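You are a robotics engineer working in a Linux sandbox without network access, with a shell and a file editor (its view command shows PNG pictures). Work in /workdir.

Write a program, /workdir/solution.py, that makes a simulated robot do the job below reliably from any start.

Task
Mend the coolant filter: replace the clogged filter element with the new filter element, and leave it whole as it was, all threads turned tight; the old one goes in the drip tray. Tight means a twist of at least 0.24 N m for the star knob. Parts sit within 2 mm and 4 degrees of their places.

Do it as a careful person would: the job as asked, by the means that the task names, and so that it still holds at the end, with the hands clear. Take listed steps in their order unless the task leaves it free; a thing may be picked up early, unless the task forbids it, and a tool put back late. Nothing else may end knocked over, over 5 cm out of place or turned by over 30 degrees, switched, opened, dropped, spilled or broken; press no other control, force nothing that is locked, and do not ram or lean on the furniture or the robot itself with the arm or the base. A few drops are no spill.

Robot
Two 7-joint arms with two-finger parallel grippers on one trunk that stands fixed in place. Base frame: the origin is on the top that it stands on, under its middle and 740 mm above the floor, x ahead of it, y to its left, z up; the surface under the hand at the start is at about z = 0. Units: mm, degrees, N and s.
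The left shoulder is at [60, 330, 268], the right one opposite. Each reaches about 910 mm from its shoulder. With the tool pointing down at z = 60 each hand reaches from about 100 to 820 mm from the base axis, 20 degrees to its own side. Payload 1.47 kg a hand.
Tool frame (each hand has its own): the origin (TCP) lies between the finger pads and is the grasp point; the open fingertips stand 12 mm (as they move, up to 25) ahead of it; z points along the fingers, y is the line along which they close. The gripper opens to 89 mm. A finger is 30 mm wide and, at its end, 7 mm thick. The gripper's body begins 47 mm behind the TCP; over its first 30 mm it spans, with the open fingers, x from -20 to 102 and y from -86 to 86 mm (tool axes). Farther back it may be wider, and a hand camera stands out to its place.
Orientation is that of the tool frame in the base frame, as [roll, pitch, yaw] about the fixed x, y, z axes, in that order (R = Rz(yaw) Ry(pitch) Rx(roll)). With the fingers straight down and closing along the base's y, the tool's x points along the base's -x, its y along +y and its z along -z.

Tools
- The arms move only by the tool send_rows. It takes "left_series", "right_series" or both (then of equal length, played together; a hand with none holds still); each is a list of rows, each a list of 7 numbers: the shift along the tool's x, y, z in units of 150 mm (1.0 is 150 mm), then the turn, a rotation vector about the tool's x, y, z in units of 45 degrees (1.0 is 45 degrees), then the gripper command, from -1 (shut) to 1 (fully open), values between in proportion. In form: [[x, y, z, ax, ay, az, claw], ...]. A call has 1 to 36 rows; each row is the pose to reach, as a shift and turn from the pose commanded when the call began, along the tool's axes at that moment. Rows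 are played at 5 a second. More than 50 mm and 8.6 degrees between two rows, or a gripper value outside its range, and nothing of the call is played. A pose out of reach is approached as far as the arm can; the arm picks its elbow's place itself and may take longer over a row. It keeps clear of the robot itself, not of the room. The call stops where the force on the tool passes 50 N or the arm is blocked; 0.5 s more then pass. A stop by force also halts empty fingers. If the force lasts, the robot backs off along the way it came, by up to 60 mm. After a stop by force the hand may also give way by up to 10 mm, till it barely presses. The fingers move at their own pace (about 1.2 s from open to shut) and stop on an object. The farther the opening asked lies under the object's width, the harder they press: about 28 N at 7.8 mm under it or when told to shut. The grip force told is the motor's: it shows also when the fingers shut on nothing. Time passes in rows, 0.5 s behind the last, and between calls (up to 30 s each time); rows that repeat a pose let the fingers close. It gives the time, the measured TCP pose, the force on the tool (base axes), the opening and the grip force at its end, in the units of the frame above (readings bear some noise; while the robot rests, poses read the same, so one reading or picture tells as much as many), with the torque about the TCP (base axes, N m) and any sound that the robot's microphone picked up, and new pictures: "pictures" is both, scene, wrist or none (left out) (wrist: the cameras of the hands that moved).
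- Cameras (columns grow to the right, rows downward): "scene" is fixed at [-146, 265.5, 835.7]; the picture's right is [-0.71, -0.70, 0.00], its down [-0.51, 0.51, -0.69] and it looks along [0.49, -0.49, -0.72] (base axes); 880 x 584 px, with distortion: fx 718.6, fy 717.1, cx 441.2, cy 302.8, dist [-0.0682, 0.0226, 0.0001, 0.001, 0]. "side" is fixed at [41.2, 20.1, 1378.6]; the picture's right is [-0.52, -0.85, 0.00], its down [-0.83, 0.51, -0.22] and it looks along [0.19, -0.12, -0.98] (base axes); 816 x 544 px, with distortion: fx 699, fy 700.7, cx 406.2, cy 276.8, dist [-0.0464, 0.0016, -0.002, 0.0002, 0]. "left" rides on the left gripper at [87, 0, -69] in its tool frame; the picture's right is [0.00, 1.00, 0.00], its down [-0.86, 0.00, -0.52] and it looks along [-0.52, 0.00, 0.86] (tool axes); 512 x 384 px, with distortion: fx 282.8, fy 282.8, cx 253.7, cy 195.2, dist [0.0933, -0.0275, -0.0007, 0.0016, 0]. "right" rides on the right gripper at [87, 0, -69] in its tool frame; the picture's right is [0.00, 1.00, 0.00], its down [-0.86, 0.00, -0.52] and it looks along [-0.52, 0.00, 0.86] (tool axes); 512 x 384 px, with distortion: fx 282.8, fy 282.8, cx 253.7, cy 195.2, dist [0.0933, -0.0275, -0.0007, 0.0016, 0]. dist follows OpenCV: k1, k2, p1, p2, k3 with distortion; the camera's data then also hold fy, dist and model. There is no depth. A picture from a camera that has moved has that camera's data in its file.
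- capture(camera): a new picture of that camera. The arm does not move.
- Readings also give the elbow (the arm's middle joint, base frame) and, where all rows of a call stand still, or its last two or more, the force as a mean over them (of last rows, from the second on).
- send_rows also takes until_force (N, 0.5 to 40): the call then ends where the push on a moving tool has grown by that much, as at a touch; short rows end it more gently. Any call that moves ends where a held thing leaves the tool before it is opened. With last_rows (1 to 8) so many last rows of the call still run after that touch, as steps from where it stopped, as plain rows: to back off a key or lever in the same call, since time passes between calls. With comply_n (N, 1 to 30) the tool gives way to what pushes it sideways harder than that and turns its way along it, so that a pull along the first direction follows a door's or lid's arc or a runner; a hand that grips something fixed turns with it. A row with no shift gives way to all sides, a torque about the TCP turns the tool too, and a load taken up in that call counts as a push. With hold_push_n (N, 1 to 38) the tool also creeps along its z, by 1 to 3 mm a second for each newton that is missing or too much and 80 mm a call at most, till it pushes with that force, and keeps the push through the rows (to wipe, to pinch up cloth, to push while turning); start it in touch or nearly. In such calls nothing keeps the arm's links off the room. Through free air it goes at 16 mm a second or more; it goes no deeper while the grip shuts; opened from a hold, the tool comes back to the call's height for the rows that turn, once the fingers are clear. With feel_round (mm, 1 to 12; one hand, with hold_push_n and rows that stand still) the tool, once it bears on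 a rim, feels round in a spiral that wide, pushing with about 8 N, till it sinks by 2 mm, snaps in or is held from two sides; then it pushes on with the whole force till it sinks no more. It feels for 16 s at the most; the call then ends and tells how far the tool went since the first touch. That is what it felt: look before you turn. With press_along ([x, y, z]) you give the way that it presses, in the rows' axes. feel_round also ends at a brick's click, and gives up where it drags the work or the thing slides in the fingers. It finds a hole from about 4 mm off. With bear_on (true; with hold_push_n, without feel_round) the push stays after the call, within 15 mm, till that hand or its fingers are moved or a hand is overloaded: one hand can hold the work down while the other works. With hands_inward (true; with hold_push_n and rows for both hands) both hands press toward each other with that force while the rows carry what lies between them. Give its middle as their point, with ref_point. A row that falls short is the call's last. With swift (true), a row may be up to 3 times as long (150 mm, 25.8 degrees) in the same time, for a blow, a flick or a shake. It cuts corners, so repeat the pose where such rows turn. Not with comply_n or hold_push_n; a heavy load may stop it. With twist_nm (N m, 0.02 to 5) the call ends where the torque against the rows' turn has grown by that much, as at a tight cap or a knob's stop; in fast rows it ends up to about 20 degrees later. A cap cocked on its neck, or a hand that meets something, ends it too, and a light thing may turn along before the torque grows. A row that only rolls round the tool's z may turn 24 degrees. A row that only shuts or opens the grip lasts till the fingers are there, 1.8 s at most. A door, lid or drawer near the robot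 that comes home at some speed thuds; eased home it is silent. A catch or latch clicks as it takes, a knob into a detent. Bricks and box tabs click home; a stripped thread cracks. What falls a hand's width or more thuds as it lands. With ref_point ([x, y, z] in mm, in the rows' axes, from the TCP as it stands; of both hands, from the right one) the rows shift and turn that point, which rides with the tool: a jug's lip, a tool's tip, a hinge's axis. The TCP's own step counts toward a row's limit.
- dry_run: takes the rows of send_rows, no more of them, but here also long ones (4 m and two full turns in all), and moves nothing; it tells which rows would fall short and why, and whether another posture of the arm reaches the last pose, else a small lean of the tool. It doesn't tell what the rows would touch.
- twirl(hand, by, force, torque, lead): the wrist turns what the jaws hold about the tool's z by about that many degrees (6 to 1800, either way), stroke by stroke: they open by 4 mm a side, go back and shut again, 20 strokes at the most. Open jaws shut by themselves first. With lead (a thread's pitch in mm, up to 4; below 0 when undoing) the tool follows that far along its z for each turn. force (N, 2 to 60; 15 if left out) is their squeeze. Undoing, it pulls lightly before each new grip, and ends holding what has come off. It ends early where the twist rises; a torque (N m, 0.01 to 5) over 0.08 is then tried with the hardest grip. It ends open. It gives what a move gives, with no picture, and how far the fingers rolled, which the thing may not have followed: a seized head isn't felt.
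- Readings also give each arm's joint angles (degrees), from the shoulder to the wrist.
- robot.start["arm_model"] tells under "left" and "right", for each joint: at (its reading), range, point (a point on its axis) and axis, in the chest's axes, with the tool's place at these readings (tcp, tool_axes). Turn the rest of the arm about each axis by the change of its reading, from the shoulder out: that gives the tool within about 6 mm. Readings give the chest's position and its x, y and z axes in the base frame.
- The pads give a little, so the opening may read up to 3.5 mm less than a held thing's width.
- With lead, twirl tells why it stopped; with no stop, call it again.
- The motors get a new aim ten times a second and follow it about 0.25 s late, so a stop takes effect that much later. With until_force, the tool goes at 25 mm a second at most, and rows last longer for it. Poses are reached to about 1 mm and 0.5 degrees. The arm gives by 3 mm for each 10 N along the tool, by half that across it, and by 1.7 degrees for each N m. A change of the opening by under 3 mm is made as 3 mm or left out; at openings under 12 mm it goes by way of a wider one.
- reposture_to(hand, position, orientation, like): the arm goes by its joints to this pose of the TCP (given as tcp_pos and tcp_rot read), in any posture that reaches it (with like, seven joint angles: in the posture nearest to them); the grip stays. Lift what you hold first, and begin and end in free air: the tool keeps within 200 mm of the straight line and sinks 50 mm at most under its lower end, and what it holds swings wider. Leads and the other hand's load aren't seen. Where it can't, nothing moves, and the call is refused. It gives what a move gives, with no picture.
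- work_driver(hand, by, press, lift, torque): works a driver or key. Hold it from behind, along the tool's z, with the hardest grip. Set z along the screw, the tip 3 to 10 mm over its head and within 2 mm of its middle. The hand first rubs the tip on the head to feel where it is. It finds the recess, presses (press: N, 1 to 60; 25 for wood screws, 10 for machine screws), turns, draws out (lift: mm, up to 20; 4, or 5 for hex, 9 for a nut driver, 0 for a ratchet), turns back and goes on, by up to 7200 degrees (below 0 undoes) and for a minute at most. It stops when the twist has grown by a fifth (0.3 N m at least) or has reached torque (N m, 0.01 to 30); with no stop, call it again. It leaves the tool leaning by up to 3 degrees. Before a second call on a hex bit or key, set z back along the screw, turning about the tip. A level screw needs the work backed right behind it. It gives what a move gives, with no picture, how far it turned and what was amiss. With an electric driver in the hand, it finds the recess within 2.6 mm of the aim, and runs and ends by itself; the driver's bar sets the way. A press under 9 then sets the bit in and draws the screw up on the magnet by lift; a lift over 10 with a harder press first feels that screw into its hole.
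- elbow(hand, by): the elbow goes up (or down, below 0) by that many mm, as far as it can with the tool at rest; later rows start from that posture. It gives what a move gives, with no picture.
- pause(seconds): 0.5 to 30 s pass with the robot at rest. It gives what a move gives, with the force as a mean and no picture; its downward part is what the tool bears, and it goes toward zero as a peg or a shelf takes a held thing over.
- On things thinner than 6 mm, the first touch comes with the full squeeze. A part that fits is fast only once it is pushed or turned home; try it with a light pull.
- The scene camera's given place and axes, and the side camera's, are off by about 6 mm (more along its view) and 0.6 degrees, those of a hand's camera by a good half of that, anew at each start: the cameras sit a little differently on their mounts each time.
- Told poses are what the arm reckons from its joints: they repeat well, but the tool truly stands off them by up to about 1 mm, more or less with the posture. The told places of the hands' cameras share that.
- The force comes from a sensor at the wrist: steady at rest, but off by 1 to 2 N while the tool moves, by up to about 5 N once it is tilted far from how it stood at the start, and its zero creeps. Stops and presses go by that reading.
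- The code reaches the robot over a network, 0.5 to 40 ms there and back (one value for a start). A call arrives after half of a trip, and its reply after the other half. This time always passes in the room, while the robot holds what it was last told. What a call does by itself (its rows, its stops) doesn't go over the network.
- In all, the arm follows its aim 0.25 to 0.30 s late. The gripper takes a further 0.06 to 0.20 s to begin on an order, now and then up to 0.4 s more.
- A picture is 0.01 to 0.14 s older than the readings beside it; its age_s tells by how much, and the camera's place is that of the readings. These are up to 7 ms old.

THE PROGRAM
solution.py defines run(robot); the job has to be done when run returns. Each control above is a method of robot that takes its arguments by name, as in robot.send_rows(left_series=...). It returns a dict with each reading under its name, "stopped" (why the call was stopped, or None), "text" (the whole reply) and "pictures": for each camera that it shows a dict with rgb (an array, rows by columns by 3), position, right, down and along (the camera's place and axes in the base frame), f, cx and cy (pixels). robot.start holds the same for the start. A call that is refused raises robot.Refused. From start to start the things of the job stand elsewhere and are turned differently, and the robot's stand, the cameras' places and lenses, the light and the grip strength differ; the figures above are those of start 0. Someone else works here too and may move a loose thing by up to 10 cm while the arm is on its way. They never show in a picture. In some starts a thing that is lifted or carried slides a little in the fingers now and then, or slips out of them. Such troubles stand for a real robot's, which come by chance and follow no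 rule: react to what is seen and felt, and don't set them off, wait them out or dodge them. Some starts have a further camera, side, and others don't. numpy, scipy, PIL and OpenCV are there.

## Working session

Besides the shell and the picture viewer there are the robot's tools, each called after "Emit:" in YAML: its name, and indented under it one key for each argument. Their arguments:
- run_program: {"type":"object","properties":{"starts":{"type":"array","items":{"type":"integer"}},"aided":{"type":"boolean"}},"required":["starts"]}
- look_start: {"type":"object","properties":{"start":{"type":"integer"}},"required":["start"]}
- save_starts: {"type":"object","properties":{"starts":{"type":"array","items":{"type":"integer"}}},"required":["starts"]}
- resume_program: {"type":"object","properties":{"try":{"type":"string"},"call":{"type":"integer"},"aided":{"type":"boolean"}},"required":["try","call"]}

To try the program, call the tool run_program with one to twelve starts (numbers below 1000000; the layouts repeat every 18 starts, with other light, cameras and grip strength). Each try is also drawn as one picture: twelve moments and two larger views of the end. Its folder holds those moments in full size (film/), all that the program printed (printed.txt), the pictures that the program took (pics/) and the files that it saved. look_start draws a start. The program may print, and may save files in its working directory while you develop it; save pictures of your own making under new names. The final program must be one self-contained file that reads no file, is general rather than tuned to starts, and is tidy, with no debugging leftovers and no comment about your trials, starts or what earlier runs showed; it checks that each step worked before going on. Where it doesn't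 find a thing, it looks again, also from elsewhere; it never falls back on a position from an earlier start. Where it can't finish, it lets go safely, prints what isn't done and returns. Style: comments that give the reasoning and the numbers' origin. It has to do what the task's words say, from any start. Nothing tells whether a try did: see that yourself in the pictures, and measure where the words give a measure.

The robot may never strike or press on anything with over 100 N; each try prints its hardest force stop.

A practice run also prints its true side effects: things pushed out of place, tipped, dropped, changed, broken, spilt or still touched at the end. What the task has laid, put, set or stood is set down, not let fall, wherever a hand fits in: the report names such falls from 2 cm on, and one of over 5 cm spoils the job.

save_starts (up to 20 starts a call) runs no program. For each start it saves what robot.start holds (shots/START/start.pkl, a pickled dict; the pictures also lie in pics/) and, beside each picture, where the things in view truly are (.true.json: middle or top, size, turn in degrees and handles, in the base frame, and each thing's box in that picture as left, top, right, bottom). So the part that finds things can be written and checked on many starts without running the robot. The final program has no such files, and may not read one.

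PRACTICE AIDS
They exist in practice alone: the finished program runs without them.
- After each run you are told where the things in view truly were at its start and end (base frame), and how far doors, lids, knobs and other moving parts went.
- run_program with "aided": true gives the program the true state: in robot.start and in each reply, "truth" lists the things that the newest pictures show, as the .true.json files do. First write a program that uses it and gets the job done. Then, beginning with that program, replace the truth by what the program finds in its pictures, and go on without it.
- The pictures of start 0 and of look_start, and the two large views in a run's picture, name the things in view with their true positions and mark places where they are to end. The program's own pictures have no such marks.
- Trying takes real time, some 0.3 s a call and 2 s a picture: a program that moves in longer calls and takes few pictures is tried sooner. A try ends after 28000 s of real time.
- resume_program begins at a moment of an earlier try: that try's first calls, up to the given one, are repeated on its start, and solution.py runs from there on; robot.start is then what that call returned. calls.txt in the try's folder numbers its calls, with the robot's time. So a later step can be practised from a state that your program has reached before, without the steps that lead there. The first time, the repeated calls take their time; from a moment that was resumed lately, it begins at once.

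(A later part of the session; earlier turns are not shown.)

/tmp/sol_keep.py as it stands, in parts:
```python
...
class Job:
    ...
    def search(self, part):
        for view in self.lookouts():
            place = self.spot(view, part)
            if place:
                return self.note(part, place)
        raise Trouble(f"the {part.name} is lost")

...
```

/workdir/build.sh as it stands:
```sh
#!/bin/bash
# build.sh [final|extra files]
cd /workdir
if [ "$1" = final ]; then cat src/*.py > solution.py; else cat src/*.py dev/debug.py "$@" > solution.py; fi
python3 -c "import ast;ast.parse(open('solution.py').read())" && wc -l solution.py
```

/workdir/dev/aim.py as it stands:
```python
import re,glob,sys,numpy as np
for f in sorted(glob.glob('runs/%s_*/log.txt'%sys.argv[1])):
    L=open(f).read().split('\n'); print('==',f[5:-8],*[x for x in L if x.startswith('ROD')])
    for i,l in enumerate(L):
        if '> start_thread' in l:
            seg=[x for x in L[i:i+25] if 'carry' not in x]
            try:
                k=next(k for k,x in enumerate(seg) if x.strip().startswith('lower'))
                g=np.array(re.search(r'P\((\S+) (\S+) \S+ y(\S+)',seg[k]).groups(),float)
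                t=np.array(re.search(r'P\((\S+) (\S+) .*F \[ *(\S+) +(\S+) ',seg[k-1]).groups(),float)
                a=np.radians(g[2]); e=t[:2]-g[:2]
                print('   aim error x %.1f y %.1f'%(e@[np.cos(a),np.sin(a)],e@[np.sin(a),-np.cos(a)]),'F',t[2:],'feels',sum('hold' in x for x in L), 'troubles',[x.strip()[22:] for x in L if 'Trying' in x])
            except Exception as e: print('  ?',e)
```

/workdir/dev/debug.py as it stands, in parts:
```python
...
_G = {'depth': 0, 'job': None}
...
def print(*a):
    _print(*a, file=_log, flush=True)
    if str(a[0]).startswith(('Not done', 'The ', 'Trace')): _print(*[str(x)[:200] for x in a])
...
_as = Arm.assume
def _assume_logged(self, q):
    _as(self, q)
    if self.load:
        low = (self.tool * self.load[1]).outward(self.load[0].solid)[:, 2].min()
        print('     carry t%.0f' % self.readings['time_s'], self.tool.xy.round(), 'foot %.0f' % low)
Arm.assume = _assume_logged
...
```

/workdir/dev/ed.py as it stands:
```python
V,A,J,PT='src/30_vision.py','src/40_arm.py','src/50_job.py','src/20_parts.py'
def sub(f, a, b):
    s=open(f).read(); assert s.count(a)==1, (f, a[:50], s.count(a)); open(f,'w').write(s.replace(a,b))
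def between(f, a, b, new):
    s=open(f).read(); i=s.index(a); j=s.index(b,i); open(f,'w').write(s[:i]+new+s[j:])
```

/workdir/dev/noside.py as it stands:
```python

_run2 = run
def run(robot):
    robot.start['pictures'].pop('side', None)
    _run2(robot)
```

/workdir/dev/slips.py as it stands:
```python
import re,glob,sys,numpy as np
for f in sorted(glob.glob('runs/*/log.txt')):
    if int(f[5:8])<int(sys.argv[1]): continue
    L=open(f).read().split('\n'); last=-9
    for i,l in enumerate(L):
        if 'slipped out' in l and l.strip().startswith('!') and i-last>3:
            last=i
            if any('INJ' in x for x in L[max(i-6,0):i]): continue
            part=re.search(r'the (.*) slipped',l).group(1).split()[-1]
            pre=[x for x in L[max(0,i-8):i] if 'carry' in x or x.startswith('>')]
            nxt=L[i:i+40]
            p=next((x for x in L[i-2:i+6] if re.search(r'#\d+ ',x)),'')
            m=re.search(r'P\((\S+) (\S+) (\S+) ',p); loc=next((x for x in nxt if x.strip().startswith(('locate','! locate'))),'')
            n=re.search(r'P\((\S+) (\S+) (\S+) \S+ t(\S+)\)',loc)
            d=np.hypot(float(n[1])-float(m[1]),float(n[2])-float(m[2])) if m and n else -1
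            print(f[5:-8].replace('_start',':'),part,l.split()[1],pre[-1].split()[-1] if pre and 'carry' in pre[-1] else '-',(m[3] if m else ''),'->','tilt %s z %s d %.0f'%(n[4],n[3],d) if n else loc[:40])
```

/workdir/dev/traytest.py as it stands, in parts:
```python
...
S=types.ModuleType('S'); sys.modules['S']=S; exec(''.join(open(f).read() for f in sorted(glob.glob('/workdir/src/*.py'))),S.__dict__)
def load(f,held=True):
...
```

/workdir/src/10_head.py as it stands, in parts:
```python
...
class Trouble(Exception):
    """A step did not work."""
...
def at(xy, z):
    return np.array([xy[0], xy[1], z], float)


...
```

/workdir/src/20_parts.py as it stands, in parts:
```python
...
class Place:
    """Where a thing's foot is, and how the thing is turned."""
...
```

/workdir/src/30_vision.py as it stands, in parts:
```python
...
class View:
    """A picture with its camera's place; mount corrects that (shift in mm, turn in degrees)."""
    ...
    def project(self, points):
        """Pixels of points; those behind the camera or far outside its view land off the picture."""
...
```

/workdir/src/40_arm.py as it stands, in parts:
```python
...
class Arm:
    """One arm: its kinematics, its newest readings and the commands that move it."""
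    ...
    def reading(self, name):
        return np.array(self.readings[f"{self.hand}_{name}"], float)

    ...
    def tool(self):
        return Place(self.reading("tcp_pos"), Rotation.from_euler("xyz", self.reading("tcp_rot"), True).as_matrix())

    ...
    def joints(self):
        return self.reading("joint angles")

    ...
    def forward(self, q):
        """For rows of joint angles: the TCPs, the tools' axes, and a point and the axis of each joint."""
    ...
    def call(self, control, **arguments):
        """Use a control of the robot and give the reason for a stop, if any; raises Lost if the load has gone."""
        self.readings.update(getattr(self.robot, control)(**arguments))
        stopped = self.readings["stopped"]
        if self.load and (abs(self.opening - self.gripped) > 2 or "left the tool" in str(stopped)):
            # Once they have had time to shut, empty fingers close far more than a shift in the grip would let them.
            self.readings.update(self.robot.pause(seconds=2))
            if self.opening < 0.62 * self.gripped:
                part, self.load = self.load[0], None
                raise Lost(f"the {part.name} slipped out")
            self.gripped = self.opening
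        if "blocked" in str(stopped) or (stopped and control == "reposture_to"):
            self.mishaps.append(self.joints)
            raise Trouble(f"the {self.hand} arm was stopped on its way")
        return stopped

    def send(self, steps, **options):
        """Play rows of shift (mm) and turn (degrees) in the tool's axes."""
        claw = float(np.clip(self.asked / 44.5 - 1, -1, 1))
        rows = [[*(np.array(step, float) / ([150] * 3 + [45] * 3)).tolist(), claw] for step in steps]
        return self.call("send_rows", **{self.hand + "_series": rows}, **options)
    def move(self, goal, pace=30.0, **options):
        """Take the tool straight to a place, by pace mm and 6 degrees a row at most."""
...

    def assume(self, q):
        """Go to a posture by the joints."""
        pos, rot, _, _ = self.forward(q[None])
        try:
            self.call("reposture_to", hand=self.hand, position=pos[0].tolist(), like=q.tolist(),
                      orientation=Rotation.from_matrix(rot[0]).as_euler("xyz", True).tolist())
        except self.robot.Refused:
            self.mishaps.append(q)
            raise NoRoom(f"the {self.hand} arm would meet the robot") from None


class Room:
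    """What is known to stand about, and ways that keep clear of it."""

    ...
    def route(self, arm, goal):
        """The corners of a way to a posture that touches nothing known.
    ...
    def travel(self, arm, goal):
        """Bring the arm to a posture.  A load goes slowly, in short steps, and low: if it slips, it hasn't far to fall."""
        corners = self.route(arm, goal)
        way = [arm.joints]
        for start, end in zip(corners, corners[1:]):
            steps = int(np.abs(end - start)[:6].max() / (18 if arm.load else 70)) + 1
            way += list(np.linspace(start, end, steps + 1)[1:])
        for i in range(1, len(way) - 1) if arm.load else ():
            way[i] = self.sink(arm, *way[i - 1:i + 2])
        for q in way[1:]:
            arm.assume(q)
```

```bash
cd /workdir; python3 - <<'E'
exec(open('dev/ed.py').read())
sub(A,'''        if "blocked" in str(stopped) or (stopped and control == "reposture_to"):
            self.mishaps.append(self.joints)
            raise Trouble(f"the {self.hand} arm was stopped on its way")
        return stopped
''','''        if "blocked" in str(stopped) or (stopped and control == "reposture_to"):
            raise self.mishap()
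        return stopped

    def mishap(self):
        """Note the posture in which the arm has been stopped, and give the trouble to raise."""
        self.mishaps.append(self.joints)
        return Trouble(f"the {self.hand} arm was stopped on its way")
''')
between(A,'''    def assume(self, q):''','''        except self.robot.Refused:''','''    def assume(self, q):
        """Go to a posture by the joints.

        That is brisk, and a part that slips out at speed tips over and rolls away.
        So a load goes ahead at 60 mm a second, and only the elbow is left to follow.
        """
        (pos,), (rot,), _, _ = self.forward(q[None])
        if self.load and self.move(Place(pos, rot), pace=12):
            raise self.mishap()
        try:
            self.call("reposture_to", hand=self.hand, position=pos.tolist(), like=q.tolist(),
                      orientation=Rotation.from_matrix(rot).as_euler("xyz", True).tolist())
''')
sub(A,'''        """Bring the arm to a posture.  A load goes slowly, in short steps, and low: if it slips, it hasn't far to fall."""
        corners = self.route(arm, goal)
        way = [arm.joints]
        for start, end in zip(corners, corners[1:]):
            steps = int(np.abs(end - start)[:6].max() / (18 if arm.load else 70)) + 1
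''','''        """Bring the arm to a posture.  A load goes in short steps, and low: if it slips, it hasn't far to fall."""
        corners = self.route(arm, goal)
        way, stride = [arm.joints], [12] * 6 + [90] if arm.load else [70] * 6 + [360]
        for start, end in zip(corners, corners[1:]):
            steps = int(np.abs((end - start) / stride).max()) + 1
''')
E
python3 - <<'E'
s=open('/workdir/dev/debug.py').read()
s=s.replace('''def _assume_logged(self, q):
    _as(self, q)
''','''_mv = Arm.move
def _move_logged(self, *a, **k):
    r = _mv(self, *a, **k); _G['q'] = self.joints, self.reading('elbow'), self.tool.pos
    return r
Arm.move = _move_logged
def _assume_logged(self, q):
    _as(self, q)
''').replace(''''foot %.0f' % low)''',''''dq %.0f del %.0f dp %.0f' % (np.abs(self.joints - _G['q'][0]).max(), np.linalg.norm(self.reading('elbow') - _G['q'][1]), np.linalg.norm(self.tool.pos - _G['q'][2])), 'foot %.0f' % low)''')
open('/workdir/dev/debug.py','w').write(s)
E
cat dev/inject.py; ./build.sh
```

```text
# ======== development only: let parts fall on purpose, to exercise the recovery
_assume = Arm.assume
def _inj(self, q):
    rng = _G.setdefault('rng', np.random.default_rng(int(self.robot.start['pictures']['scene']['rgb'].sum())))
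    _assume(self, q)
    if self.load and _G.get('inj', 0) < INJ_MAX and _G.get('n', 0) > _G.get('next', 0) and rng.random() < INJ_P:
        _G['inj'] = _G.get('inj', 0) + 1; _G['next'] = _G['n'] + 70
        load, self.load = self.load, None
        print('INJ', _fmt(load[0]), _fmt(self.tool))
        tilt = rng.choice([-1, 1]) * rng.uniform(5, 30)
        rows = [[0, 0, -2 * k, 0, tilt * k / 5, 0] for k in range(1, 6)]
        self.send(rows); self.asked = self.gripped + 8; self.send([np.zeros(6)] * 2)
        self.asked = 0; self.send([[0, 0, 0, 0, -tilt * k / 5, 0] for k in range(1, 6)])
        self.load = load
        self.send([np.zeros(6)])
INJ_MAX, INJ_P = 3, 0.13
Arm.assume = _inj
1712 solution.py
```

Emit:
run_program:
  starts: [116,1017,122,2453,128,125,2244,2605]

```text
start 116: the program ran to its end; ended at 921 s after 527 calls; force stops 0; side effects: none; picture: runs/060_start116/film.png
truly, at the start (base frame, mm): new filter element middle [290.0, -309.0, 28.0], turned -116.0 degrees; filter housing middle [347.0, -233.0, 71.0], turned -45.0 degrees; sealing collar middle [347.0, -233.0, 116.0], turned -45.0 degrees; star knob middle [347.0, -233.0, 132.0], turned -45.0 degrees; tray top [524.0, -274.0, 4.0], turned -67.0 degrees; leaflet middle [576.0, 0.0, 133.0], turned -48.0 degrees; drip tray middle [524.0, -274.0, 15.0], turned -67.0 degrees
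truly, at the end (base frame, mm): new filter element middle [347.0, -233.0, 64.0], turned 4.0 degrees; filter housing middle [347.0, -233.0, 71.0], turned -25.0 degrees; sealing collar middle [347.0, -233.0, 117.0], turned -39.0 degrees; star knob middle [347.0, -233.0, 132.0], turned 32.0 degrees; clogged filter element middle [521.0, -267.0, 32.0], turned -67.0 degrees; tray top [524.0, -274.0, 4.0], turned -67.0 degrees; drip tray middle [524.0, -274.0, 15.0], turned -67.0 degrees; leaflet middle [576.0, 0.0, 133.0], turned -48.0 degrees

start 1017: the program ran to its end; ended at 892 s after 517 calls; force stops 0; side effects: none; picture: runs/060_start1017/film.png
truly, at the start (base frame, mm): new filter element middle [100.0, -136.0, 28.0], turned 125.0 degrees; filter housing middle [180.0, -10.0, 71.0], turned -90.0 degrees; sealing collar middle [180.0, -10.0, 116.0], turned -90.0 degrees; star knob middle [180.0, -10.0, 132.0], turned -90.0 degrees; tray top [459.0, -401.0, 4.0], turned -66.0 degrees; leaflet middle [522.0, 75.0, 133.0], turned -87.0 degrees; drip tray middle [459.0, -401.0, 15.0], turned -66.0 degrees
truly, at the end (base frame, mm): new filter element middle [180.0, -10.0, 64.0], turned 144.0 degrees; filter housing middle [180.0, -10.0, 71.0], turned -90.0 degrees; sealing collar middle [180.0, -11.0, 117.0], turned -70.0 degrees; star knob middle [180.0, -10.0, 132.0], turned -45.0 degrees; clogged filter element middle [458.0, -401.0, 32.0], turned -150.0 degrees; tray top [459.0, -401.0, 4.0], turned -66.0 degrees; leaflet middle [522.0, 75.0, 133.0], turned -87.0 degrees

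start 122: the program ran to its end; ended at 1331 s after 873 calls; force stops 0; side effects: none; picture: runs/060_start122/film.png
truly, at the start (base frame, mm): new filter element middle [132.0, -69.0, 28.0], turned 150.0 degrees; filter housing middle [80.0, 190.0, 71.0], turned -90.0 degrees; star knob middle [80.0, 190.0, 132.0], turned -90.0 degrees; tray top [270.0, -286.0, 4.0], turned -69.0 degrees; leaflet middle [314.0, 316.0, 133.0], turned -87.0 degrees; drip tray middle [270.0, -286.0, 15.0], turned -69.0 degrees
truly, at the end (base frame, mm): new filter element middle [80.0, 190.0, 64.0], turned 68.0 degrees; filter housing middle [80.0, 190.0, 71.0], turned 20.0 degrees; star knob middle [80.0, 190.0, 132.0], turned -64.0 degrees; clogged filter element middle [270.0, -285.0, 32.0], turned -70.0 degrees; tray top [270.0, -286.0, 4.0], turned -69.0 degrees; leaflet middle [314.0, 316.0, 133.0], turned -87.0 degrees

start 2453: the program ran to its end; ended at 1040 s after 587 calls; force stops 0; side effects: none; picture: runs/060_start2453/film.png
truly, at the start (base frame, mm): new filter element middle [229.0, 2.0, 28.0], turned 141.0 degrees; filter housing middle [230.0, 140.0, 71.0], turned -90.0 degrees; sealing collar middle [230.0, 140.0, 116.0], turned -90.0 degrees; star knob middle [230.0, 140.0, 132.0], turned -90.0 degrees; tray top [449.0, -217.0, 4.0], turned -121.0 degrees; leaflet middle [493.0, 123.0, 133.0], turned -90.0 degrees; drip tray middle [449.0, -217.0, 15.0], turned -121.0 degrees
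truly, at the end (base frame, mm): new filter element middle [230.0, 140.0, 64.0], turned 161.0 degrees; filter housing middle [230.0, 140.0, 71.0], turned -91.0 degrees; sealing collar middle [230.0, 140.0, 117.0], turned -88.0 degrees; star knob middle [230.0, 140.0, 132.0], turned 155.0 degrees; clogged filter element middle [451.0, -219.0, 32.0], turned 158.0 degrees; tray top [449.0, -217.0, 4.0], turned -121.0 degrees; leaflet middle [493.0, 123.0, 133.0], turned -90.0 degrees

start 128: the program ran to its end; ended at 1008 s after 574 calls; force stops 0; side effects: none; picture: runs/060_start128/film.png
truly, at the start (base frame, mm): new filter element middle [366.0, 119.0, 28.0], turned -142.0 degrees; filter housing middle [230.0, 140.0, 71.0], turned -90.0 degrees; sealing collar middle [230.0, 140.0, 116.0], turned -90.0 degrees; star knob middle [230.0, 140.0, 132.0], turned -90.0 degrees; tray top [446.0, -247.0, 4.0], turned -102.0 degrees; leaflet middle [549.0, 215.0, 133.0], turned -91.0 degrees; drip tray middle [446.0, -247.0, 15.0], turned -102.0 degrees
truly, at the end (base frame, mm): new filter element middle [230.0, 140.0, 64.0], turned -122.0 degrees; filter housing middle [230.0, 140.0, 71.0], turned -106.0 degrees; star knob middle [230.0, 140.0, 132.0], turned 94.0 degrees; clogged filter element middle [449.0, -250.0, 32.0], turned -170.0 degrees; tray top [446.0, -247.0, 4.0], turned -102.0 degrees; leaflet middle [549.0, 215.0, 133.0], turned -91.0 degrees

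start 125: the program ran to its end; ended at 944 s after 543 calls; force stops 0; side effects: none; picture: runs/060_start125/film.png
truly, at the start (base frame, mm): new filter element middle [230.0, -129.0, 28.0], turned 137.0 degrees; filter housing middle [276.0, -233.0, 71.0], turned -45.0 degrees; sealing collar middle [276.0, -233.0, 116.0], turned -45.0 degrees; star knob middle [276.0, -233.0, 132.0], turned -45.0 degrees; tray top [735.0, -401.0, 4.0], turned -47.0 degrees; leaflet middle [412.0, -35.0, 133.0], turned -41.0 degrees
truly, at the end (base frame, mm): new filter element middle [276.0, -233.0, 64.0], turned 76.0 degrees; filter housing middle [276.0, -233.0, 71.0], turned -55.0 degrees; sealing collar middle [276.0, -233.0, 117.0], turned -45.0 degrees; star knob middle [276.0, -233.0, 132.0], turned 32.0 degrees; tray top [735.0, -401.0, 4.0], turned -47.0 degrees; leaflet middle [412.0, -35.0, 133.0], turned -41.0 degrees

start 2244: the program ran to its end; ended at 988 s after 574 calls; force stops 0; side effects: none; picture: runs/060_start2244/film.png
truly, at the start (base frame, mm): new filter element middle [236.0, -122.0, 28.0], turned -60.0 degrees; filter housing middle [230.0, 40.0, 71.0], turned -90.0 degrees; star knob middle [230.0, 40.0, 132.0], turned -90.0 degrees; tray top [549.0, -333.0, 4.0], turned -119.0 degrees; leaflet middle [483.0, 60.0, 133.0], turned -85.0 degrees; drip tray middle [549.0, -333.0, 15.0], turned -119.0 degrees
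truly, at the end (base frame, mm): new filter element middle [230.0, 40.0, 64.0], turned -40.0 degrees; filter housing middle [230.0, 40.0, 71.0], turned -110.0 degrees; star knob middle [230.0, 40.0, 132.0], turned 16.0 degrees; clogged filter element middle [556.0, -332.0, 32.0], turned 150.0 degrees; tray top [549.0, -333.0, 4.0], turned -119.0 degrees; leaflet middle [483.0, 60.0, 133.0], turned -85.0 degrees

start 2605: the program ran to its end; ended at 957 s after 530 calls; force stops 0; side effects: none; picture: runs/060_start2605/film.png
truly, at the start (base frame, mm): new filter element middle [222.0, 52.0, 28.0], turned 164.0 degrees; filter housing middle [130.0, 140.0, 71.0], turned -90.0 degrees; sealing collar middle [130.0, 140.0, 116.0], turned -90.0 degrees; star knob middle [130.0, 140.0, 132.0], turned -90.0 degrees; tray top [170.0, -114.0, 4.0], turned 116.0 degrees; leaflet middle [502.0, 93.0, 133.0], turned -88.0 degrees; drip tray middle [170.0, -114.0, 15.0], turned 116.0 degrees
truly, at the end (base frame, mm): new filter element middle [130.0, 140.0, 64.0], turned -178.0 degrees; filter housing middle [130.0, 140.0, 71.0], turned -90.0 degrees; star knob middle [130.0, 140.0, 132.0], turned -30.0 degrees; clogged filter element middle [173.0, -114.0, 32.0], turned -150.0 degrees; tray top [170.0, -114.0, 4.0], turned 116.0 degrees; drip tray middle [170.0, -114.0, 15.0], turned 116.0 degrees; leaflet middle [502.0, 93.0, 133.0], turned -88.0 degrees
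```

```bash
cd /workdir; python3 dev/slips.py 60; python3 dev/aim.py 060 | grep aim | cut -c1-260; cat runs/060_*/log.txt | grep carry | python3 -c "
import sys,re,numpy as np
a=np.array([re.search(r'dq (\d+) del (\d+) dp (\d+)',l).groups() for l in sys.stdin],float); print(len(a)); print(np.percentile(a,[50,90,99,100],axis=0))"; grep -hE "blocked|REFUSED|short" runs/060_*/log.txt | cut -c1-200 | head
```

```text
060:122 plate bring_over 35  -> tilt 0.0 z 0.0 d -1
060:122 housing bring_over 35  -> tilt 0.0 z 0.0 d -1
060:128 knob bring_over 35  -> tilt 89.7 z 18.6 d -1
060:2244 collar bring_over 35  -> tilt 0.0 z 0.0 d -1
060:2453 element pick -  -> tilt 0.0 z 36.0 d -1
   aim error x 0.8 y -0.0 F [0.  0.8] feels 0 troubles []
   aim error x -0.5 y 0.0 F [-0.2 -0.6] feels 0 troubles []
   aim error x -0.1 y -0.1 F [ 0.4 -0.2] feels 0 troubles ['the pressure plate slipped out.', 'the filter housing slipped out.']
   aim error x -0.5 y 0.0 F [0.4 0. ] feels 0 troubles ['the pressure plate does not stand as it did.']
   aim error x 0.4 y 0.0 F [ 0.5 -0.3] feels 0 troubles ['the star knob slipped out.', 'the star knob may not stand as it should.']
   aim error x -0.2 y 0.1 F [0.3 0.2] feels 0 troubles ['the sealing collar slipped out.', 'things keep being moved.']
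   aim error x 1.4 y -0.0 F [1.5 4.4] feels 0 troubles ['the clogged element slipped out.', 'the star knob does not stand as it did.']
   aim error x 0.3 y -0.1 F [0.5 1.2] feels 0 troubles []
493
[[ 1.  2.  1.]
 [ 8. 11.  1.]
 [19. 24.  2.]
 [24. 78.  2.]]
   REFUSED reposture_to it found no way there; nothing moved
  #89 send_rows t140 P(77.3 190.6 153.7 y0 t0.2) op 53.1 F [ 0.1 -0.2  0. ]  ['right hand out of reach, approached as far as the arm can: row 1 (row 1: the arm would meet the other arm; short by 2.0 m
  #95 send_rows t150 P(76.9 189.4 153.7 y7 t0.4) op 53.1 F [ 0.3 -0.1 -0.2]  ['right hand out of reach, approached as far as the arm can: row 1 (row 1: the arm would meet the other arm; short by 3.0 m
  #96 send_rows t151 P(76.9 189.4 153.7 y2 t0.4) op 53.1 F [ 0.1 -0.1  0. ]  ['right hand out of reach, approached as far as the arm can: row 2 (row 2: the arm would meet the other arm; short by 0.0 m
```

```bash
cd /workdir; grep -E -B3 "carry.* del ([3-9][0-9]) " runs/060_*/log.txt | cut -c1-150 | head -12; grep -B3 -A3 REFUSED runs/060_*/log.txt | cut -c1-140; grep -c "would meet" runs/060_*/log.txt runs/059_start122/log.txt runs/03*_start122/log.txt | grep -v ":0"; grep -h ROD runs/060_start122/log.txt; ./build.sh dev/inject.py dev/noside.py
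```

```text
runs/060_start122/log.txt-   lastlook NEW match 0.82 shift [-0.6 -0.1]
runs/060_start122/log.txt- reach_for NEW =  P(133.5 -68.0 0.0 y0 t0.0) q[  6 -36  68 161  56  54  27] lean 10
runs/060_start122/log.txt-> thread call 402
runs/060_start122/log.txt:     carry t617 [137. -33.] dq 17 del 78 dp 1 foot 35
--
runs/060_start2605/log.txt-     carry t451 [256. -73.] dq 2 del 4 dp 0 foot 35
runs/060_start2605/log.txt-     carry t453 [216. -79.] dq 4 del 14 dp 1 foot 49
runs/060_start2605/log.txt-     carry t455 [188. -93.] dq 2 del 7 dp 1 foot 36
runs/060_start2605/log.txt:     carry t457 [ 172. -114.] dq 7 del 36 dp 1 foot 47
runs/060_start122/log.txt-> survey call 0
runs/060_start122/log.txt-survey = None P(71.8 187.9 0.0 y0 t0.0)P(280.1 -291.5 0.0 y20 t0.0)P(142.7 -73.2 0.0 y0 t0.0)P(305.0 315.0 0.0 y4 
runs/060_start122/log.txt-> calibrate call 1
runs/060_start122/log.txt:   REFUSED reposture_to it found no way there; nothing moved
runs/060_start122/log.txt-calibrate = None P(78.7 191.3 0.0 y0 t0.0)[-0.25, -0.81, -0.31, -0.09, 0.14, 0.14]P(78.8 191.5 121.0 y60 t0.0)
runs/060_start122/log.txt-Taking the star knob off
runs/060_start122/log.txt-> pick KNOB call 27
runs/060_start122/log.txt:3
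runs/059_start122/log.txt:6
ROD cal [ 78.7 191.3] felt [ 79.5 189.7] seen [ 78.6 192.3] bias(tool) [-2.7 -0.5  0. ] res 0.13 68
1735 solution.pygrep: runs/03*_start122/log.txt: No such file or directory
```

Emit:
run_program:
  starts: [126,127,129,130,131,132,123,124]

```text
start 126: the program ran to its end; ended at 1274 s after 725 calls; force stops 1, the hardest at 50 N; side effects: none; picture: runs/061_start126/film.png
truly, at the start (base frame, mm): new filter element middle [221.0, -162.0, 28.0], turned 152.0 degrees; filter housing middle [180.0, -10.0, 71.0], turned -90.0 degrees; sealing collar middle [180.0, -10.0, 116.0], turned -90.0 degrees; star knob middle [180.0, -10.0, 132.0], turned -90.0 degrees; tray top [481.0, -351.0, 4.0], turned -94.0 degrees; leaflet middle [499.0, -16.0, 133.0], turned -80.0 degrees; drip tray middle [481.0, -351.0, 15.0], turned -94.0 degrees
truly, at the end (base frame, mm): new filter element middle [180.0, -10.0, 64.0], turned 15.0 degrees; filter housing middle [180.0, -10.0, 71.0], turned -89.0 degrees; sealing collar middle [180.0, -10.0, 117.0], turned -90.0 degrees; star knob middle [180.0, -10.0, 132.0], turned 172.0 degrees; tray top [481.0, -351.0, 4.0], turned -94.0 degrees; leaflet middle [499.0, -16.0, 133.0], turned -80.0 degrees

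start 127: the program ran to its end; ended at 1363 s after 758 calls; force stops 0; side effects: none; picture: runs/061_start127/film.png
truly, at the start (base frame, mm): new filter element middle [152.0, 147.0, 28.0], turned 66.0 degrees; filter housing middle [230.0, 140.0, 71.0], turned -90.0 degrees; sealing collar middle [230.0, 140.0, 116.0], turned -90.0 degrees; star knob middle [230.0, 140.0, 132.0], turned -90.0 degrees; tray top [457.0, -250.0, 4.0], turned -90.0 degrees; leaflet middle [475.0, 221.0, 133.0], turned -81.0 degrees; drip tray middle [457.0, -250.0, 15.0], turned -90.0 degrees
truly, at the end (base frame, mm): new filter element middle [230.0, 140.0, 64.0], turned -34.0 degrees; filter housing middle [230.0, 140.0, 71.0], turned 143.0 degrees; star knob middle [230.0, 140.0, 132.0], turned -88.0 degrees; clogged filter element middle [460.0, -244.0, 32.0], turned -90.0 degrees; tray top [457.0, -250.0, 4.0], turned -90.0 degrees; leaflet middle [477.0, 222.0, 133.0], turned -81.0 degrees

start 129: the program ran to its end; ended at 1389 s after 815 calls; force stops 0; side effects: none; picture: runs/061_start129/film.png
truly, at the start (base frame, mm): new filter element middle [327.0, 100.0, 28.0], turned 120.0 degrees; filter housing middle [230.0, 140.0, 71.0], turned -90.0 degrees; sealing collar middle [230.0, 140.0, 116.0], turned -90.0 degrees; star knob middle [230.0, 140.0, 132.0], turned -90.0 degrees; tray top [612.0, -201.0, 4.0], turned -74.0 degrees; leaflet middle [559.0, 139.0, 133.0], turned -103.0 degrees
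truly, at the end (base frame, mm): new filter element middle [230.0, 140.0, 64.0], turned -48.0 degrees; filter housing middle [230.0, 140.0, 71.0], turned -80.0 degrees; sealing collar middle [230.0, 140.0, 117.0], turned -70.0 degrees; star knob middle [230.0, 140.0, 132.0], turned 32.0 degrees; tray top [612.0, -201.0, 4.0], turned -74.0 degrees; leaflet middle [559.0, 139.0, 133.0], turned -103.0 degrees

start 130: the program ran to its end; ended at 1255 s after 721 calls; force stops 0; side effects: none; picture: runs/061_start130/film.png
truly, at the start (base frame, mm): new filter element middle [337.0, 109.0, 28.0], turned -145.0 degrees; filter housing middle [180.0, 190.0, 71.0], turned -90.0 degrees; star knob middle [180.0, 190.0, 132.0], turned -90.0 degrees; tray top [444.0, -237.0, 4.0], turned -93.0 degrees; leaflet middle [516.0, 246.0, 133.0], turned -85.0 degrees; drip tray middle [444.0, -237.0, 15.0], turned -93.0 degrees
truly, at the end (base frame, mm): new filter element middle [180.0, 190.0, 64.0], turned -103.0 degrees; pressure plate middle [320.0, 2.0, 7.0], turned 179.0 degrees; filter housing middle [243.0, -78.0, 41.0], turned -160.0 degrees; sealing collar middle [212.0, 23.0, 5.0], turned -130.0 degrees; star knob middle [340.0, -48.0, 11.0], turned -23.0 degrees; clogged filter element middle [450.0, -237.0, 32.0], turned -169.0 degrees; tray top [444.0, -237.0, 4.0], turned -93.0 degrees; leaflet middle [516.0, 246.0, 133.0], turned -85.0 degrees; drip tray middle [444.0, -237.0, 15.0], turned -93.0 degrees
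Not done: fitting the pressure plate and all that follows it, because the hand can't get at the pressure plate.

start 131: the program ran to its end; ended at 1002 s after 553 calls; force stops 0; side effects: none; picture: runs/061_start131/film.png
truly, at the start (base frame, mm): new filter element middle [229.0, 3.0, 28.0], turned 141.0 degrees; filter housing middle [230.0, 140.0, 71.0], turned -90.0 degrees; sealing collar middle [230.0, 140.0, 116.0], turned -90.0 degrees; star knob middle [230.0, 140.0, 132.0], turned -90.0 degrees; tray top [449.0, -217.0, 4.0], turned -121.0 degrees; leaflet middle [493.0, 123.0, 133.0], turned -90.0 degrees; drip tray middle [449.0, -217.0, 15.0], turned -121.0 degrees
truly, at the end (base frame, mm): new filter element middle [230.0, 140.0, 64.0], turned 81.0 degrees; pressure plate middle [480.0, -55.0, 14.0], turned 79.0 degrees; filter housing middle [110.0, 110.0, 41.0], turned -60.0 degrees; sealing collar middle [330.0, 53.0, 5.0], turned -63.0 degrees; star knob middle [253.0, -35.0, 14.0], turned 1.0 degrees; clogged filter element middle [451.0, -221.0, 32.0], turned -170.0 degrees; tray top [449.0, -217.0, 4.0], turned -121.0 degrees; drip tray middle [449.0, -217.0, 15.0], turned -121.0 degrees
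Not done: fitting the pressure plate and all that follows it, because the pressure plate is nowhere to be seen.

start 132: the program ran to its end; ended at 1031 s after 597 calls; force stops 0; side effects: none; picture: runs/061_start132/film.png
truly, at the start (base frame, mm): new filter element middle [148.0, -183.0, 28.0], turned 83.0 degrees; filter housing middle [180.0, -60.0, 71.0], turned -90.0 degrees; sealing collar middle [180.0, -60.0, 116.0], turned -90.0 degrees; star knob middle [180.0, -60.0, 132.0], turned -90.0 degrees; tray top [379.0, -391.0, 4.0], turned -125.0 degrees; leaflet middle [499.0, -43.0, 133.0], turned -82.0 degrees; drip tray middle [379.0, -391.0, 15.0], turned -125.0 degrees
truly, at the end (base frame, mm): new filter element middle [180.0, -60.0, 64.0], turned 103.0 degrees; filter housing middle [180.0, -60.0, 71.0], turned -110.0 degrees; sealing collar middle [180.0, -59.0, 117.0], turned -100.0 degrees; star knob middle [180.0, -60.0, 132.0], turned -106.0 degrees; clogged filter element middle [375.0, -386.0, 32.0], turned -170.0 degrees; tray top [379.0, -391.0, 4.0], turned -125.0 degrees; leaflet middle [499.0, -43.0, 133.0], turned -82.0 degrees

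start 123: the program ran to its end; ended at 1401 s after 815 calls; force stops 0; side effects: none; picture: runs/061_start123/film.png
truly, at the start (base frame, mm): new filter element middle [200.0, -134.0, 28.0], turned -22.0 degrees; filter housing middle [180.0, -10.0, 71.0], turned -90.0 degrees; sealing collar middle [180.0, -10.0, 116.0], turned -90.0 degrees; star knob middle [180.0, -10.0, 132.0], turned -90.0 degrees; tray top [472.0, -241.0, 4.0], turned -136.0 degrees; leaflet middle [491.0, 124.0, 133.0], turned -86.0 degrees; drip tray middle [472.0, -241.0, 15.0], turned -136.0 degrees
truly, at the end (base frame, mm): new filter element middle [180.0, -10.0, 64.0], turned 18.0 degrees; filter housing middle [180.0, -10.0, 71.0], turned -90.0 degrees; sealing collar middle [244.0, -138.0, 5.0], turned -9.0 degrees; star knob middle [310.0, -70.0, 11.0], turned 150.0 degrees; clogged filter element middle [477.0, -245.0, 32.0], turned -147.0 degrees; tray top [472.0, -241.0, 4.0], turned -136.0 degrees; drip tray middle [472.0, -241.0, 15.0], turned -136.0 degrees; leaflet middle [491.0, 124.0, 133.0], turned -86.0 degrees
Not done: fitting the sealing collar and all that follows it, because the sealing collar may not stand as it should.

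start 124: the program ran to its end; ended at 705 s after 411 calls; force stops 0; side effects: cf plate on the floor; cf plate was dropped, not set down; picture: runs/061_start124/film.png
truly, at the start (base frame, mm): new filter element middle [210.0, -85.0, 28.0], turned -175.0 degrees; filter housing middle [180.0, 40.0, 71.0], turned -90.0 degrees; star knob middle [180.0, 40.0, 132.0], turned -90.0 degrees; tray top [396.0, -367.0, 4.0], turned -67.0 degrees; leaflet middle [482.0, 87.0, 133.0], turned -86.0 degrees; drip tray middle [396.0, -367.0, 15.0], turned -67.0 degrees
truly, at the end (base frame, mm): 
Not done: fitting the pressure plate and all that follows it, because no room for the pressure plate.
```

```bash
cd /workdir; for s in 124 123; do echo "=== $s"; grep -E "INJ|Trying|^locate|reach_for (PLATE|COLLAR)|Not done|let_go|REFUSED|blocked|passed its|Fitting" runs/061_start$s/log.txt | sed 's/Trying again, because/T:/' | cut -c1-135 | tail -$([ $s = 124 ] && echo 16 || echo 30); done
```

```text
=== 124
  T: the pressure plate slipped out.
locate PLATE = None P(-61.9 43.1 13.0 y-146 t0.3) mid [-61.9  43.2   6. ] az 34 TRUE 
 reach_for PLATE =  P(-61.9 43.1 13.0 y-146 t0.3) q[ 65  61  65 102 -51 101  17] lean 40
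   REFUSED reposture_to it found no way there; nothing moved
  T: no room for the pressure plate.
   REFUSED reposture_to it found no way there; nothing moved
  T: no room for the pressure plate.
   REFUSED reposture_to it found no way there; nothing moved
   REFUSED reposture_to it found no way there; nothing moved
  T: no room for the pressure plate.
   REFUSED reposture_to it found no way there; nothing moved
  T: no room for the pressure plate.
   REFUSED reposture_to it found no way there; nothing moved
   REFUSED reposture_to it found no way there; nothing moved
Not done: fitting the pressure plate and all that follows it, because no room for the pressure plate.
let_go = P(-147.4 10.3 23.8 y-166 t50.3) 
=== 123
 let_go = P(250.0 -150.1 24.0 y-60 t0.6) 
  T: the sealing collar may not stand as it should.
locate COLLAR = None P(246.9 -158.8 11.6 y-42 t89.9) mid [ 243.5 -155.8   11.6] az 138 TRUE 
 reach_for COLLAR =  P(246.9 -158.8 11.6 y-42 t89.9) q[ 22  -4   3 162  42  44  31] lean 30
 let_go = P(250.7 -150.5 24.2 y-60 t0.1) 
  T: the sealing collar may not stand as it should.
locate COLLAR = None P(257.2 -150.3 8.6 y-46 t90.0) mid [ 254.1 -147.1    8.6] az 134 TRUE 
 reach_for COLLAR =  P(257.2 -150.3 8.6 y-46 t90.0) q[ 32  -8   1 165  39  32  45] lean 20
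 let_go = P(250.1 -150.3 24.2 y-60 t0.3) 
  T: the sealing collar may not stand as it should.
locate COLLAR = None P(257.5 -148.7 11.9 y-70 t89.2) mid [ 255.9 -144.5   12. ] az 110 TRUE 
 reach_for COLLAR =  P(257.5 -148.7 11.9 y-70 t89.2) q[ 29 -10  -1 168  63  34  41] lean 30
 let_go = P(250.2 -150.3 24.4 y-60 t0.4) 
  T: the sealing collar may not stand as it should.
locate COLLAR = None P(239.8 -147.5 8.2 y131 t89.8) mid [ 242.7 -150.9    8.2] az -49 TRUE 
 reach_for COLLAR =  P(239.8 -147.5 8.2 y131 t89.8) q[ 34 -10   0 168  41  32  46] lean 20
 let_go = P(250.6 -150.2 14.8 y-60 t0.2) 
  T: the sealing collar may not stand as it should.
locate COLLAR = None P(263.1 -164.3 8.1 y38 t89.9) mid [ 259.5 -167.     8.1] az -142 TRUE 
 reach_for COLLAR =  P(263.1 -164.3 8.1 y38 t89.9) q[ 36   1   3 154   0  46   0] lean 20
 let_go = P(250.6 -149.7 23.7 y-60 t0.2) 
  T: the sealing collar may not stand as it should.
locate COLLAR = None P(246.1 -155.1 11.9 y112 t89.9) mid [ 244.5 -150.9   11.9] az 112 TRUE 
 reach_for COLLAR =  P(246.1 -155.1 11.9 y112 t89.9) q[ 28 -11  -1 170  62  34  40] lean 30
 let_go = P(250.3 -149.9 23.5 y120 t0.4) 
  T: the sealing collar may not stand as it should.
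locate COLLAR = None P(253.1 -145.6 8.4 y43 t89.9) mid [ 249.9 -148.7    8.4] az -137 TRUE 
 reach_for COLLAR =  P(253.1 -145.6 8.4 y43 t89.9) q[ 43  -6   0 162   0  34   0] lean 10
 let_go = P(250.2 -148.8 20.6 y-60 t25.3) 
Not done: fitting the sealing collar and all that follows it, because the sealing collar may not stand as it should.
```

```bash
cd /workdir; for s in 130 131; do echo "=== $s"; grep -E "INJ|Trying|^locate|reach_for (PLATE)|Not done|REFUSED|blocked|passed its|Fitting the p|find_pose" runs/061_start$s/log.txt | sed 's/Trying again, because/T:/' | cut -c1-125 | awk '/Fitting the p/{f=1} f||/INJ/' | head -22; done; grep -B4 "passed its" runs/061_start126/log.txt | cut -c1-150
```

```text
=== 130
INJ KNOB P(293.5 62.3 66.5 y62 t0.9)
INJ PLATE P(325.3 74.0 115.1 y65 t0.1)
Fitting the pressure plate
 reach_for PLATE =  P(290.1 3.6 0.0 y0 t0.0) q[ 60  10  -4 142   1  28  55] lean -0
INJ PLATE P(275.9 179.2 66.6 y55 t0.7)
  T: the pressure plate slipped out.
   find_pose 3 4 views [278.4 220.3] (0.84 P(279.1 220.9 14.2 y-116 t0.1)) 
locate PLATE = None P(279.1 220.9 14.2 y-116 t0.1) mid [279.1 220.9   7.2] az -116 TRUE 
 reach_for PLATE =  P(279.1 220.9 14.2 y-116 t0.1) q[53 49  2 82 39 69 50] lean 40
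  T: the pressure plate may not stand as it should.
   find_pose 4 4 views [263.   40.6] (0.87 P(262.0 42.3 14.1 y-156 t0.1)) 
locate PLATE = None P(262.0 42.3 14.1 y-156 t0.1) mid [262.   42.3   7.1] az 24 TRUE 
 reach_for PLATE =  P(262.0 42.3 14.1 y-156 t0.1) q[ 47  32   0 110  27  71  26] lean 40
  T: the pressure plate may not stand as it should.
   find_pose 5 4 views [266.9  40.8] (0.87 P(265.6 42.5 14.1 y-18 t0.0)) 
locate PLATE = None P(265.6 42.5 14.1 y-18 t0.0) mid [265.6  42.5   7.1] az 162 TRUE 
 reach_for PLATE =  P(265.6 42.5 14.1 y-18 t0.0) q[60 42  2 92 -2 86  0] lean 40
  T: the pressure plate may not stand as it should.
   find_pose 6 4 views [267.6  44.2] (0.88 P(266.3 46.0 14.1 y-3 t0.0)) 
locate PLATE = None P(266.3 46.0 14.1 y-3 t0.0) mid [266.3  46.    7.1] az 177 TRUE 
 reach_for PLATE =  P(266.3 46.0 14.1 y-3 t0.0) q[60 42  1 92  2 86  2] lean 40
  T: the pressure plate may not stand as it should.
=== 131
INJ KNOB P(277.4 5.1 98.2 y44 t0.3)
INJ PLATE P(270.8 77.6 154.2 y53 t0.4)
Fitting the pressure plate
 reach_for PLATE =  P(293.6 -69.7 15.5 y-178 t48.9) q[ 45  12 -11 140  38  50  31] lean 30
  T: the pressure plate slipped out.
   find_pose 4 4 views [286.6 -51.9] (0.82 P(287.6 -49.0 15.2 y12 t48.3)) 
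locate PLATE = None P(287.6 -49.0 15.2 y12 t48.3) mid [282.4 -50.1  10.5] az -168 TRUE 
 reach_for PLATE =  P(287.6 -49.0 15.2 y12 t48.3) q[ 52   6   2 149 -21  29 -59] lean 10
  T: the pressure plate may not stand as it should.
   find_pose 5 4 views [ 297.8 -122.8] (0.72 P(298.2 -124.9 15.4 y-61 t52.0)) 
locate PLATE = None P(298.2 -124.9 15.4 y-61 t52.0) mid [ 295.5 -120.1   11.1] az 119 TRUE 
 reach_for PLATE =  P(298.2 -124.9 15.4 y-61 t52.0) q[ 48   2   2 153 -32  37 -41] lean 20
INJ PLATE P(293.3 -107.1 64.7 y36 t39.9)
  T: the pressure plate slipped out.
  T: the pressure plate is nowhere to be seen.
  T: the pressure plate is nowhere to be seen.
  T: the pressure plate is nowhere to be seen.
  T: the pressure plate is nowhere to be seen.
Not done: fitting the pressure plate and all that follows it, because the pressure plate is nowhere to be seen.
  #112 send_rows t246 P(180.1 -9.7 158.2 y61 t0.1) op 34.6 F [-0.2  0.4 -0.2] stopped in row 3 TOUCH  
   stroke 117 t259 1922 P(180.2 -9.6 158.7 y60 t0.4) op 34.6 F [-1.8  3.  -0.1] Tz -0.03 [ 42 -22  27 149  12  51  -1] 
  #118 send_rows t260 P(180.2 -9.6 158.7 y60 t0.4) op 34.6 F [-0.2  0.9  0.2] stopped in row 3 TOUCH  
   stroke 123 t273 2042 P(180.6 -9.8 159.6 y61 t0.3) op 34.6 F [-1.9  2.6  0. ] Tz 0.01 [ 42 -22  27 149  12  52  -1] 
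  #124 send_rows t275 P(180.8 -10.0 162.2 y61 t0.6) op 35.0 F [ 1.4 -2.1  0.7] stopped in row 6 (right hand): the force on the tool passed its limit a
```

```bash
cd /workdir; n=$(grep -n "reach_for COLLAR =  P(246.9" runs/061_start123/log.txt | cut -d: -f1); sed -n "$((n-3)),$((n+17))p" runs/061_start123/log.txt | cut -c1-150; python3 - <<'E'
import json,glob,os
for d in ('061_start123','061_start130'):
    print(d,[os.path.basename(f)[:3] for f in sorted(glob.glob('runs/'+d+'/pics/*_right.json')) if json.load(open(f))['position'][2]<75][:12])
E
```

```text
   find_pose 7 4 views [ 242.2 -153.3] (0.74 P(246.9 -158.8 11.6 y-42 t89.9)) 
locate COLLAR = None P(246.9 -158.8 11.6 y-42 t89.9) mid [ 243.5 -155.8   11.6] az 138 TRUE 
> pick COLLAR call 564
 reach_for COLLAR =  P(246.9 -158.8 11.6 y-42 t89.9) q[ 22  -4   3 162  42  44  31] lean 30
> park call 572
     carry t997 [ 246. -164.] dq 8 del 5 dp 1 foot 35
     carry t1000 [ 249. -166.] dq 0 del 1 dp 1 foot 35
     carry t1004 [ 260. -167.] dq 0 del 1 dp 1 foot 94
 bring_over .. .. (0.00) 77.30 30 = P(260.0 -167.3 26.4 y120 t60.4)  q[  10   -1  -12  156   50   75 -158]
  #581 send_rows t1011 P(260.6 -167.8 25.4 y120 t60.4) op 22.1 F [0.8 0.3 1.4] stopped in row 11 TOUCH  
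 lower P(260.0 -167.3 26.4 y120 t60.4) = -1.04 
 let_go = P(250.7 -150.5 24.2 y-60 t0.1) 
! park Lost the sealing collar may not stand as it should
  Trying again, because the sealing collar may not stand as it should.
> locate COLLAR call 583
   find_pose 8 4 views [ 254.1 -147.4] (0.76 P(257.2 -150.3 8.6 y-46 t90.0)) 
locate COLLAR = None P(257.2 -150.3 8.6 y-46 t90.0) mid [ 254.1 -147.1    8.6] az 134 TRUE 
> pick COLLAR call 599
 reach_for COLLAR =  P(257.2 -150.3 8.6 y-46 t90.0) q[ 32  -8   1 165  39  32  45] lean 20
> park call 607
     carry t1058 [ 252. -168.] dq 15 del 17 dp 1 foot 35
061_start123 ['626', '702']
061_start130 ['380', '425', '468', '517', '559']
```

```bash
cd /workdir; python3 - <<'E'
import json,glob,os,subprocess
for d,lo,hi in (('061_start123',612,662),('061_start130',372,440)):
    print(d,[(os.path.basename(f)[:3],round(json.load(open(f))['position'][2])) for f in sorted(glob.glob('runs/'+d+'/pics/*_right.json')) if lo<int(os.path.basename(f)[:3])<hi])
E
n=$(grep -n "reach_for PLATE =  P(262.0" runs/061_start130/log.txt | cut -d: -f1); sed -n "$((n+1)),$((n+12))p" runs/061_start130/log.txt | cut -c1-150
```

```text
061_start123 [('614', 210), ('616', 209), ('618', 209), ('620', 209), ('621', 209), ('626', 75), ('637', 213), ('644', 369), ('646', 370), ('648', 369), ('650', 209), ('652', 209), ('654', 209), ('657', 209), ('658', 209)]
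061_start130 [('373', 209), ('374', 209), ('380', 46), ('398', 209), ('407', 370), ('409', 369), ('411', 370), ('413', 209), ('416', 209), ('418', 209), ('420', 209), ('421', 209), ('425', 46)]
> park call 378
 ! bring_over NoRoom the hand has no room
     carry t690 [264.  57.] dq 1 del 3 dp 1 foot 34
     carry t693 [263.  70.] dq 3 del 5 dp 1 foot 35
     carry t696 [268.  80.] dq 4 del 10 dp 1 foot 35
     carry t699 [278.  88.] dq 5 del 12 dp 1 foot 35
     carry t702 [292.  90.] dq 3 del 6 dp 0 foot 71
 bring_over .. .. (90.00) 70.00 30 = P(291.7 90.3 27.9 y-120 t50.0)  q[  48   60   26   56  -15  118 -169]
  #391 send_rows t708 P(291.8 91.2 28.2 y-120 t49.8) op 37.8 F [0.7 0.2 1. ] stopped in row 11 TOUCH  
 lower P(291.7 90.3 27.9 y-120 t50.0) = 0.27 
 let_go = P(283.6 76.9 20.6 y149 t89.8) 
! park Lost the pressure plate may not stand as it should
```

```bash
cd /workdir; a=runs/061_start123/pics; b=runs/061_start130/pics; python3 - <<'E'
import cv2,numpy as np
a='runs/061_start123/pics/%d_right.png'; b='runs/061_start130/pics/%d_right.png'
ims=[cv2.imread(f)[90:330,136:376] for f in (a%618,a%626,a%637,a%652,b%374,b%380,b%398,b%418)]
ims=[cv2.resize(i,(340,340),interpolation=cv2.INTER_CUBIC) for i in ims]
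cv2.imwrite('v/flip.png',np.vstack([np.hstack(ims[:4]),np.hstack(ims[4:])]))
E
```

```text
(no output)
```

View /workdir/v/flip.png

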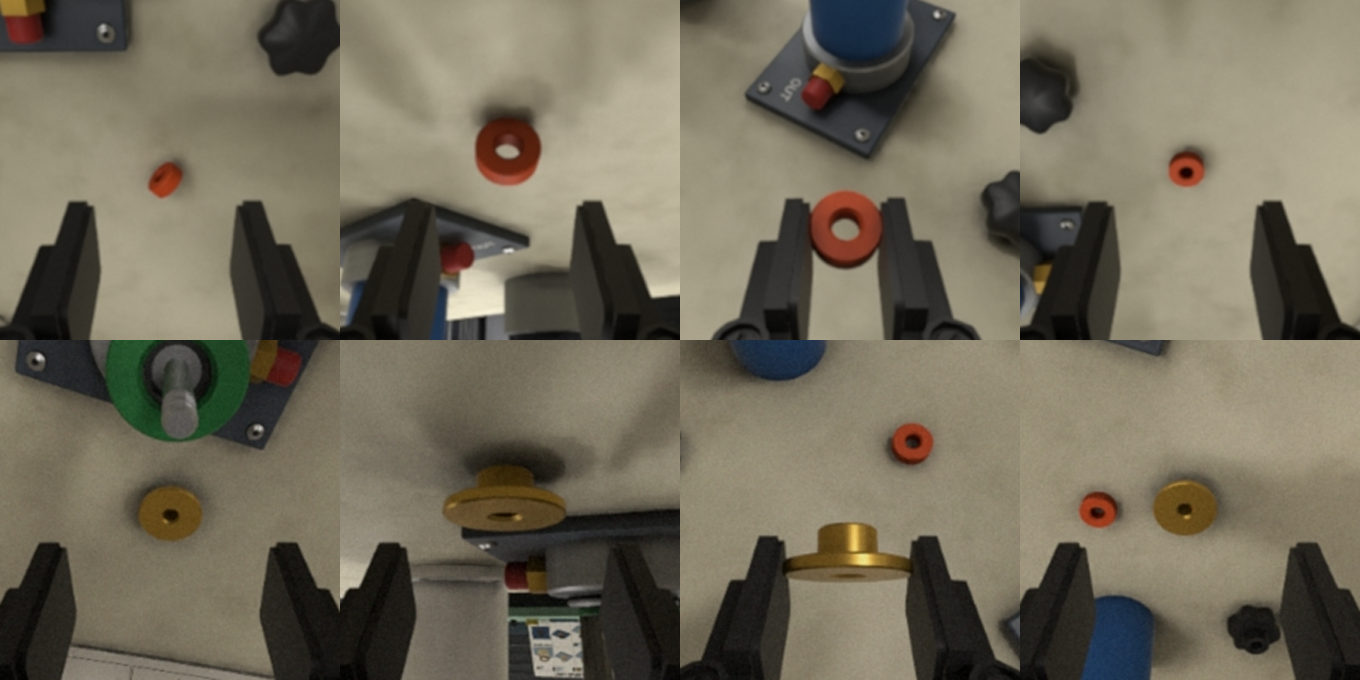

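```bash
cd /workdir; python3 - <<'E'
import cv2,numpy as np,pickle,sys
sys.path.insert(0,'dev')
from traytest import S
rows=[]
for k in (7,8,9,10,11):
    d=pickle.load(open('runs/061_start123/pose%d.pkl'%k,'rb')); r=[]
    for p,h,dk in d['views'][:4]:
        v=S.View(p,d['mount']); u,w=v.project(S.at(d['xy'],8))[0].astype(int)
        r.append(cv2.resize(np.ascontiguousarray(p['rgb'][w-24:w+24,u-24:u+24,::-1]),(150,150),interpolation=cv2.INTER_CUBIC))
    rows.append(np.vstack(r))
cv2.imwrite('v/rim.png',np.hstack(rows))
E
```

```text
(no output)
```

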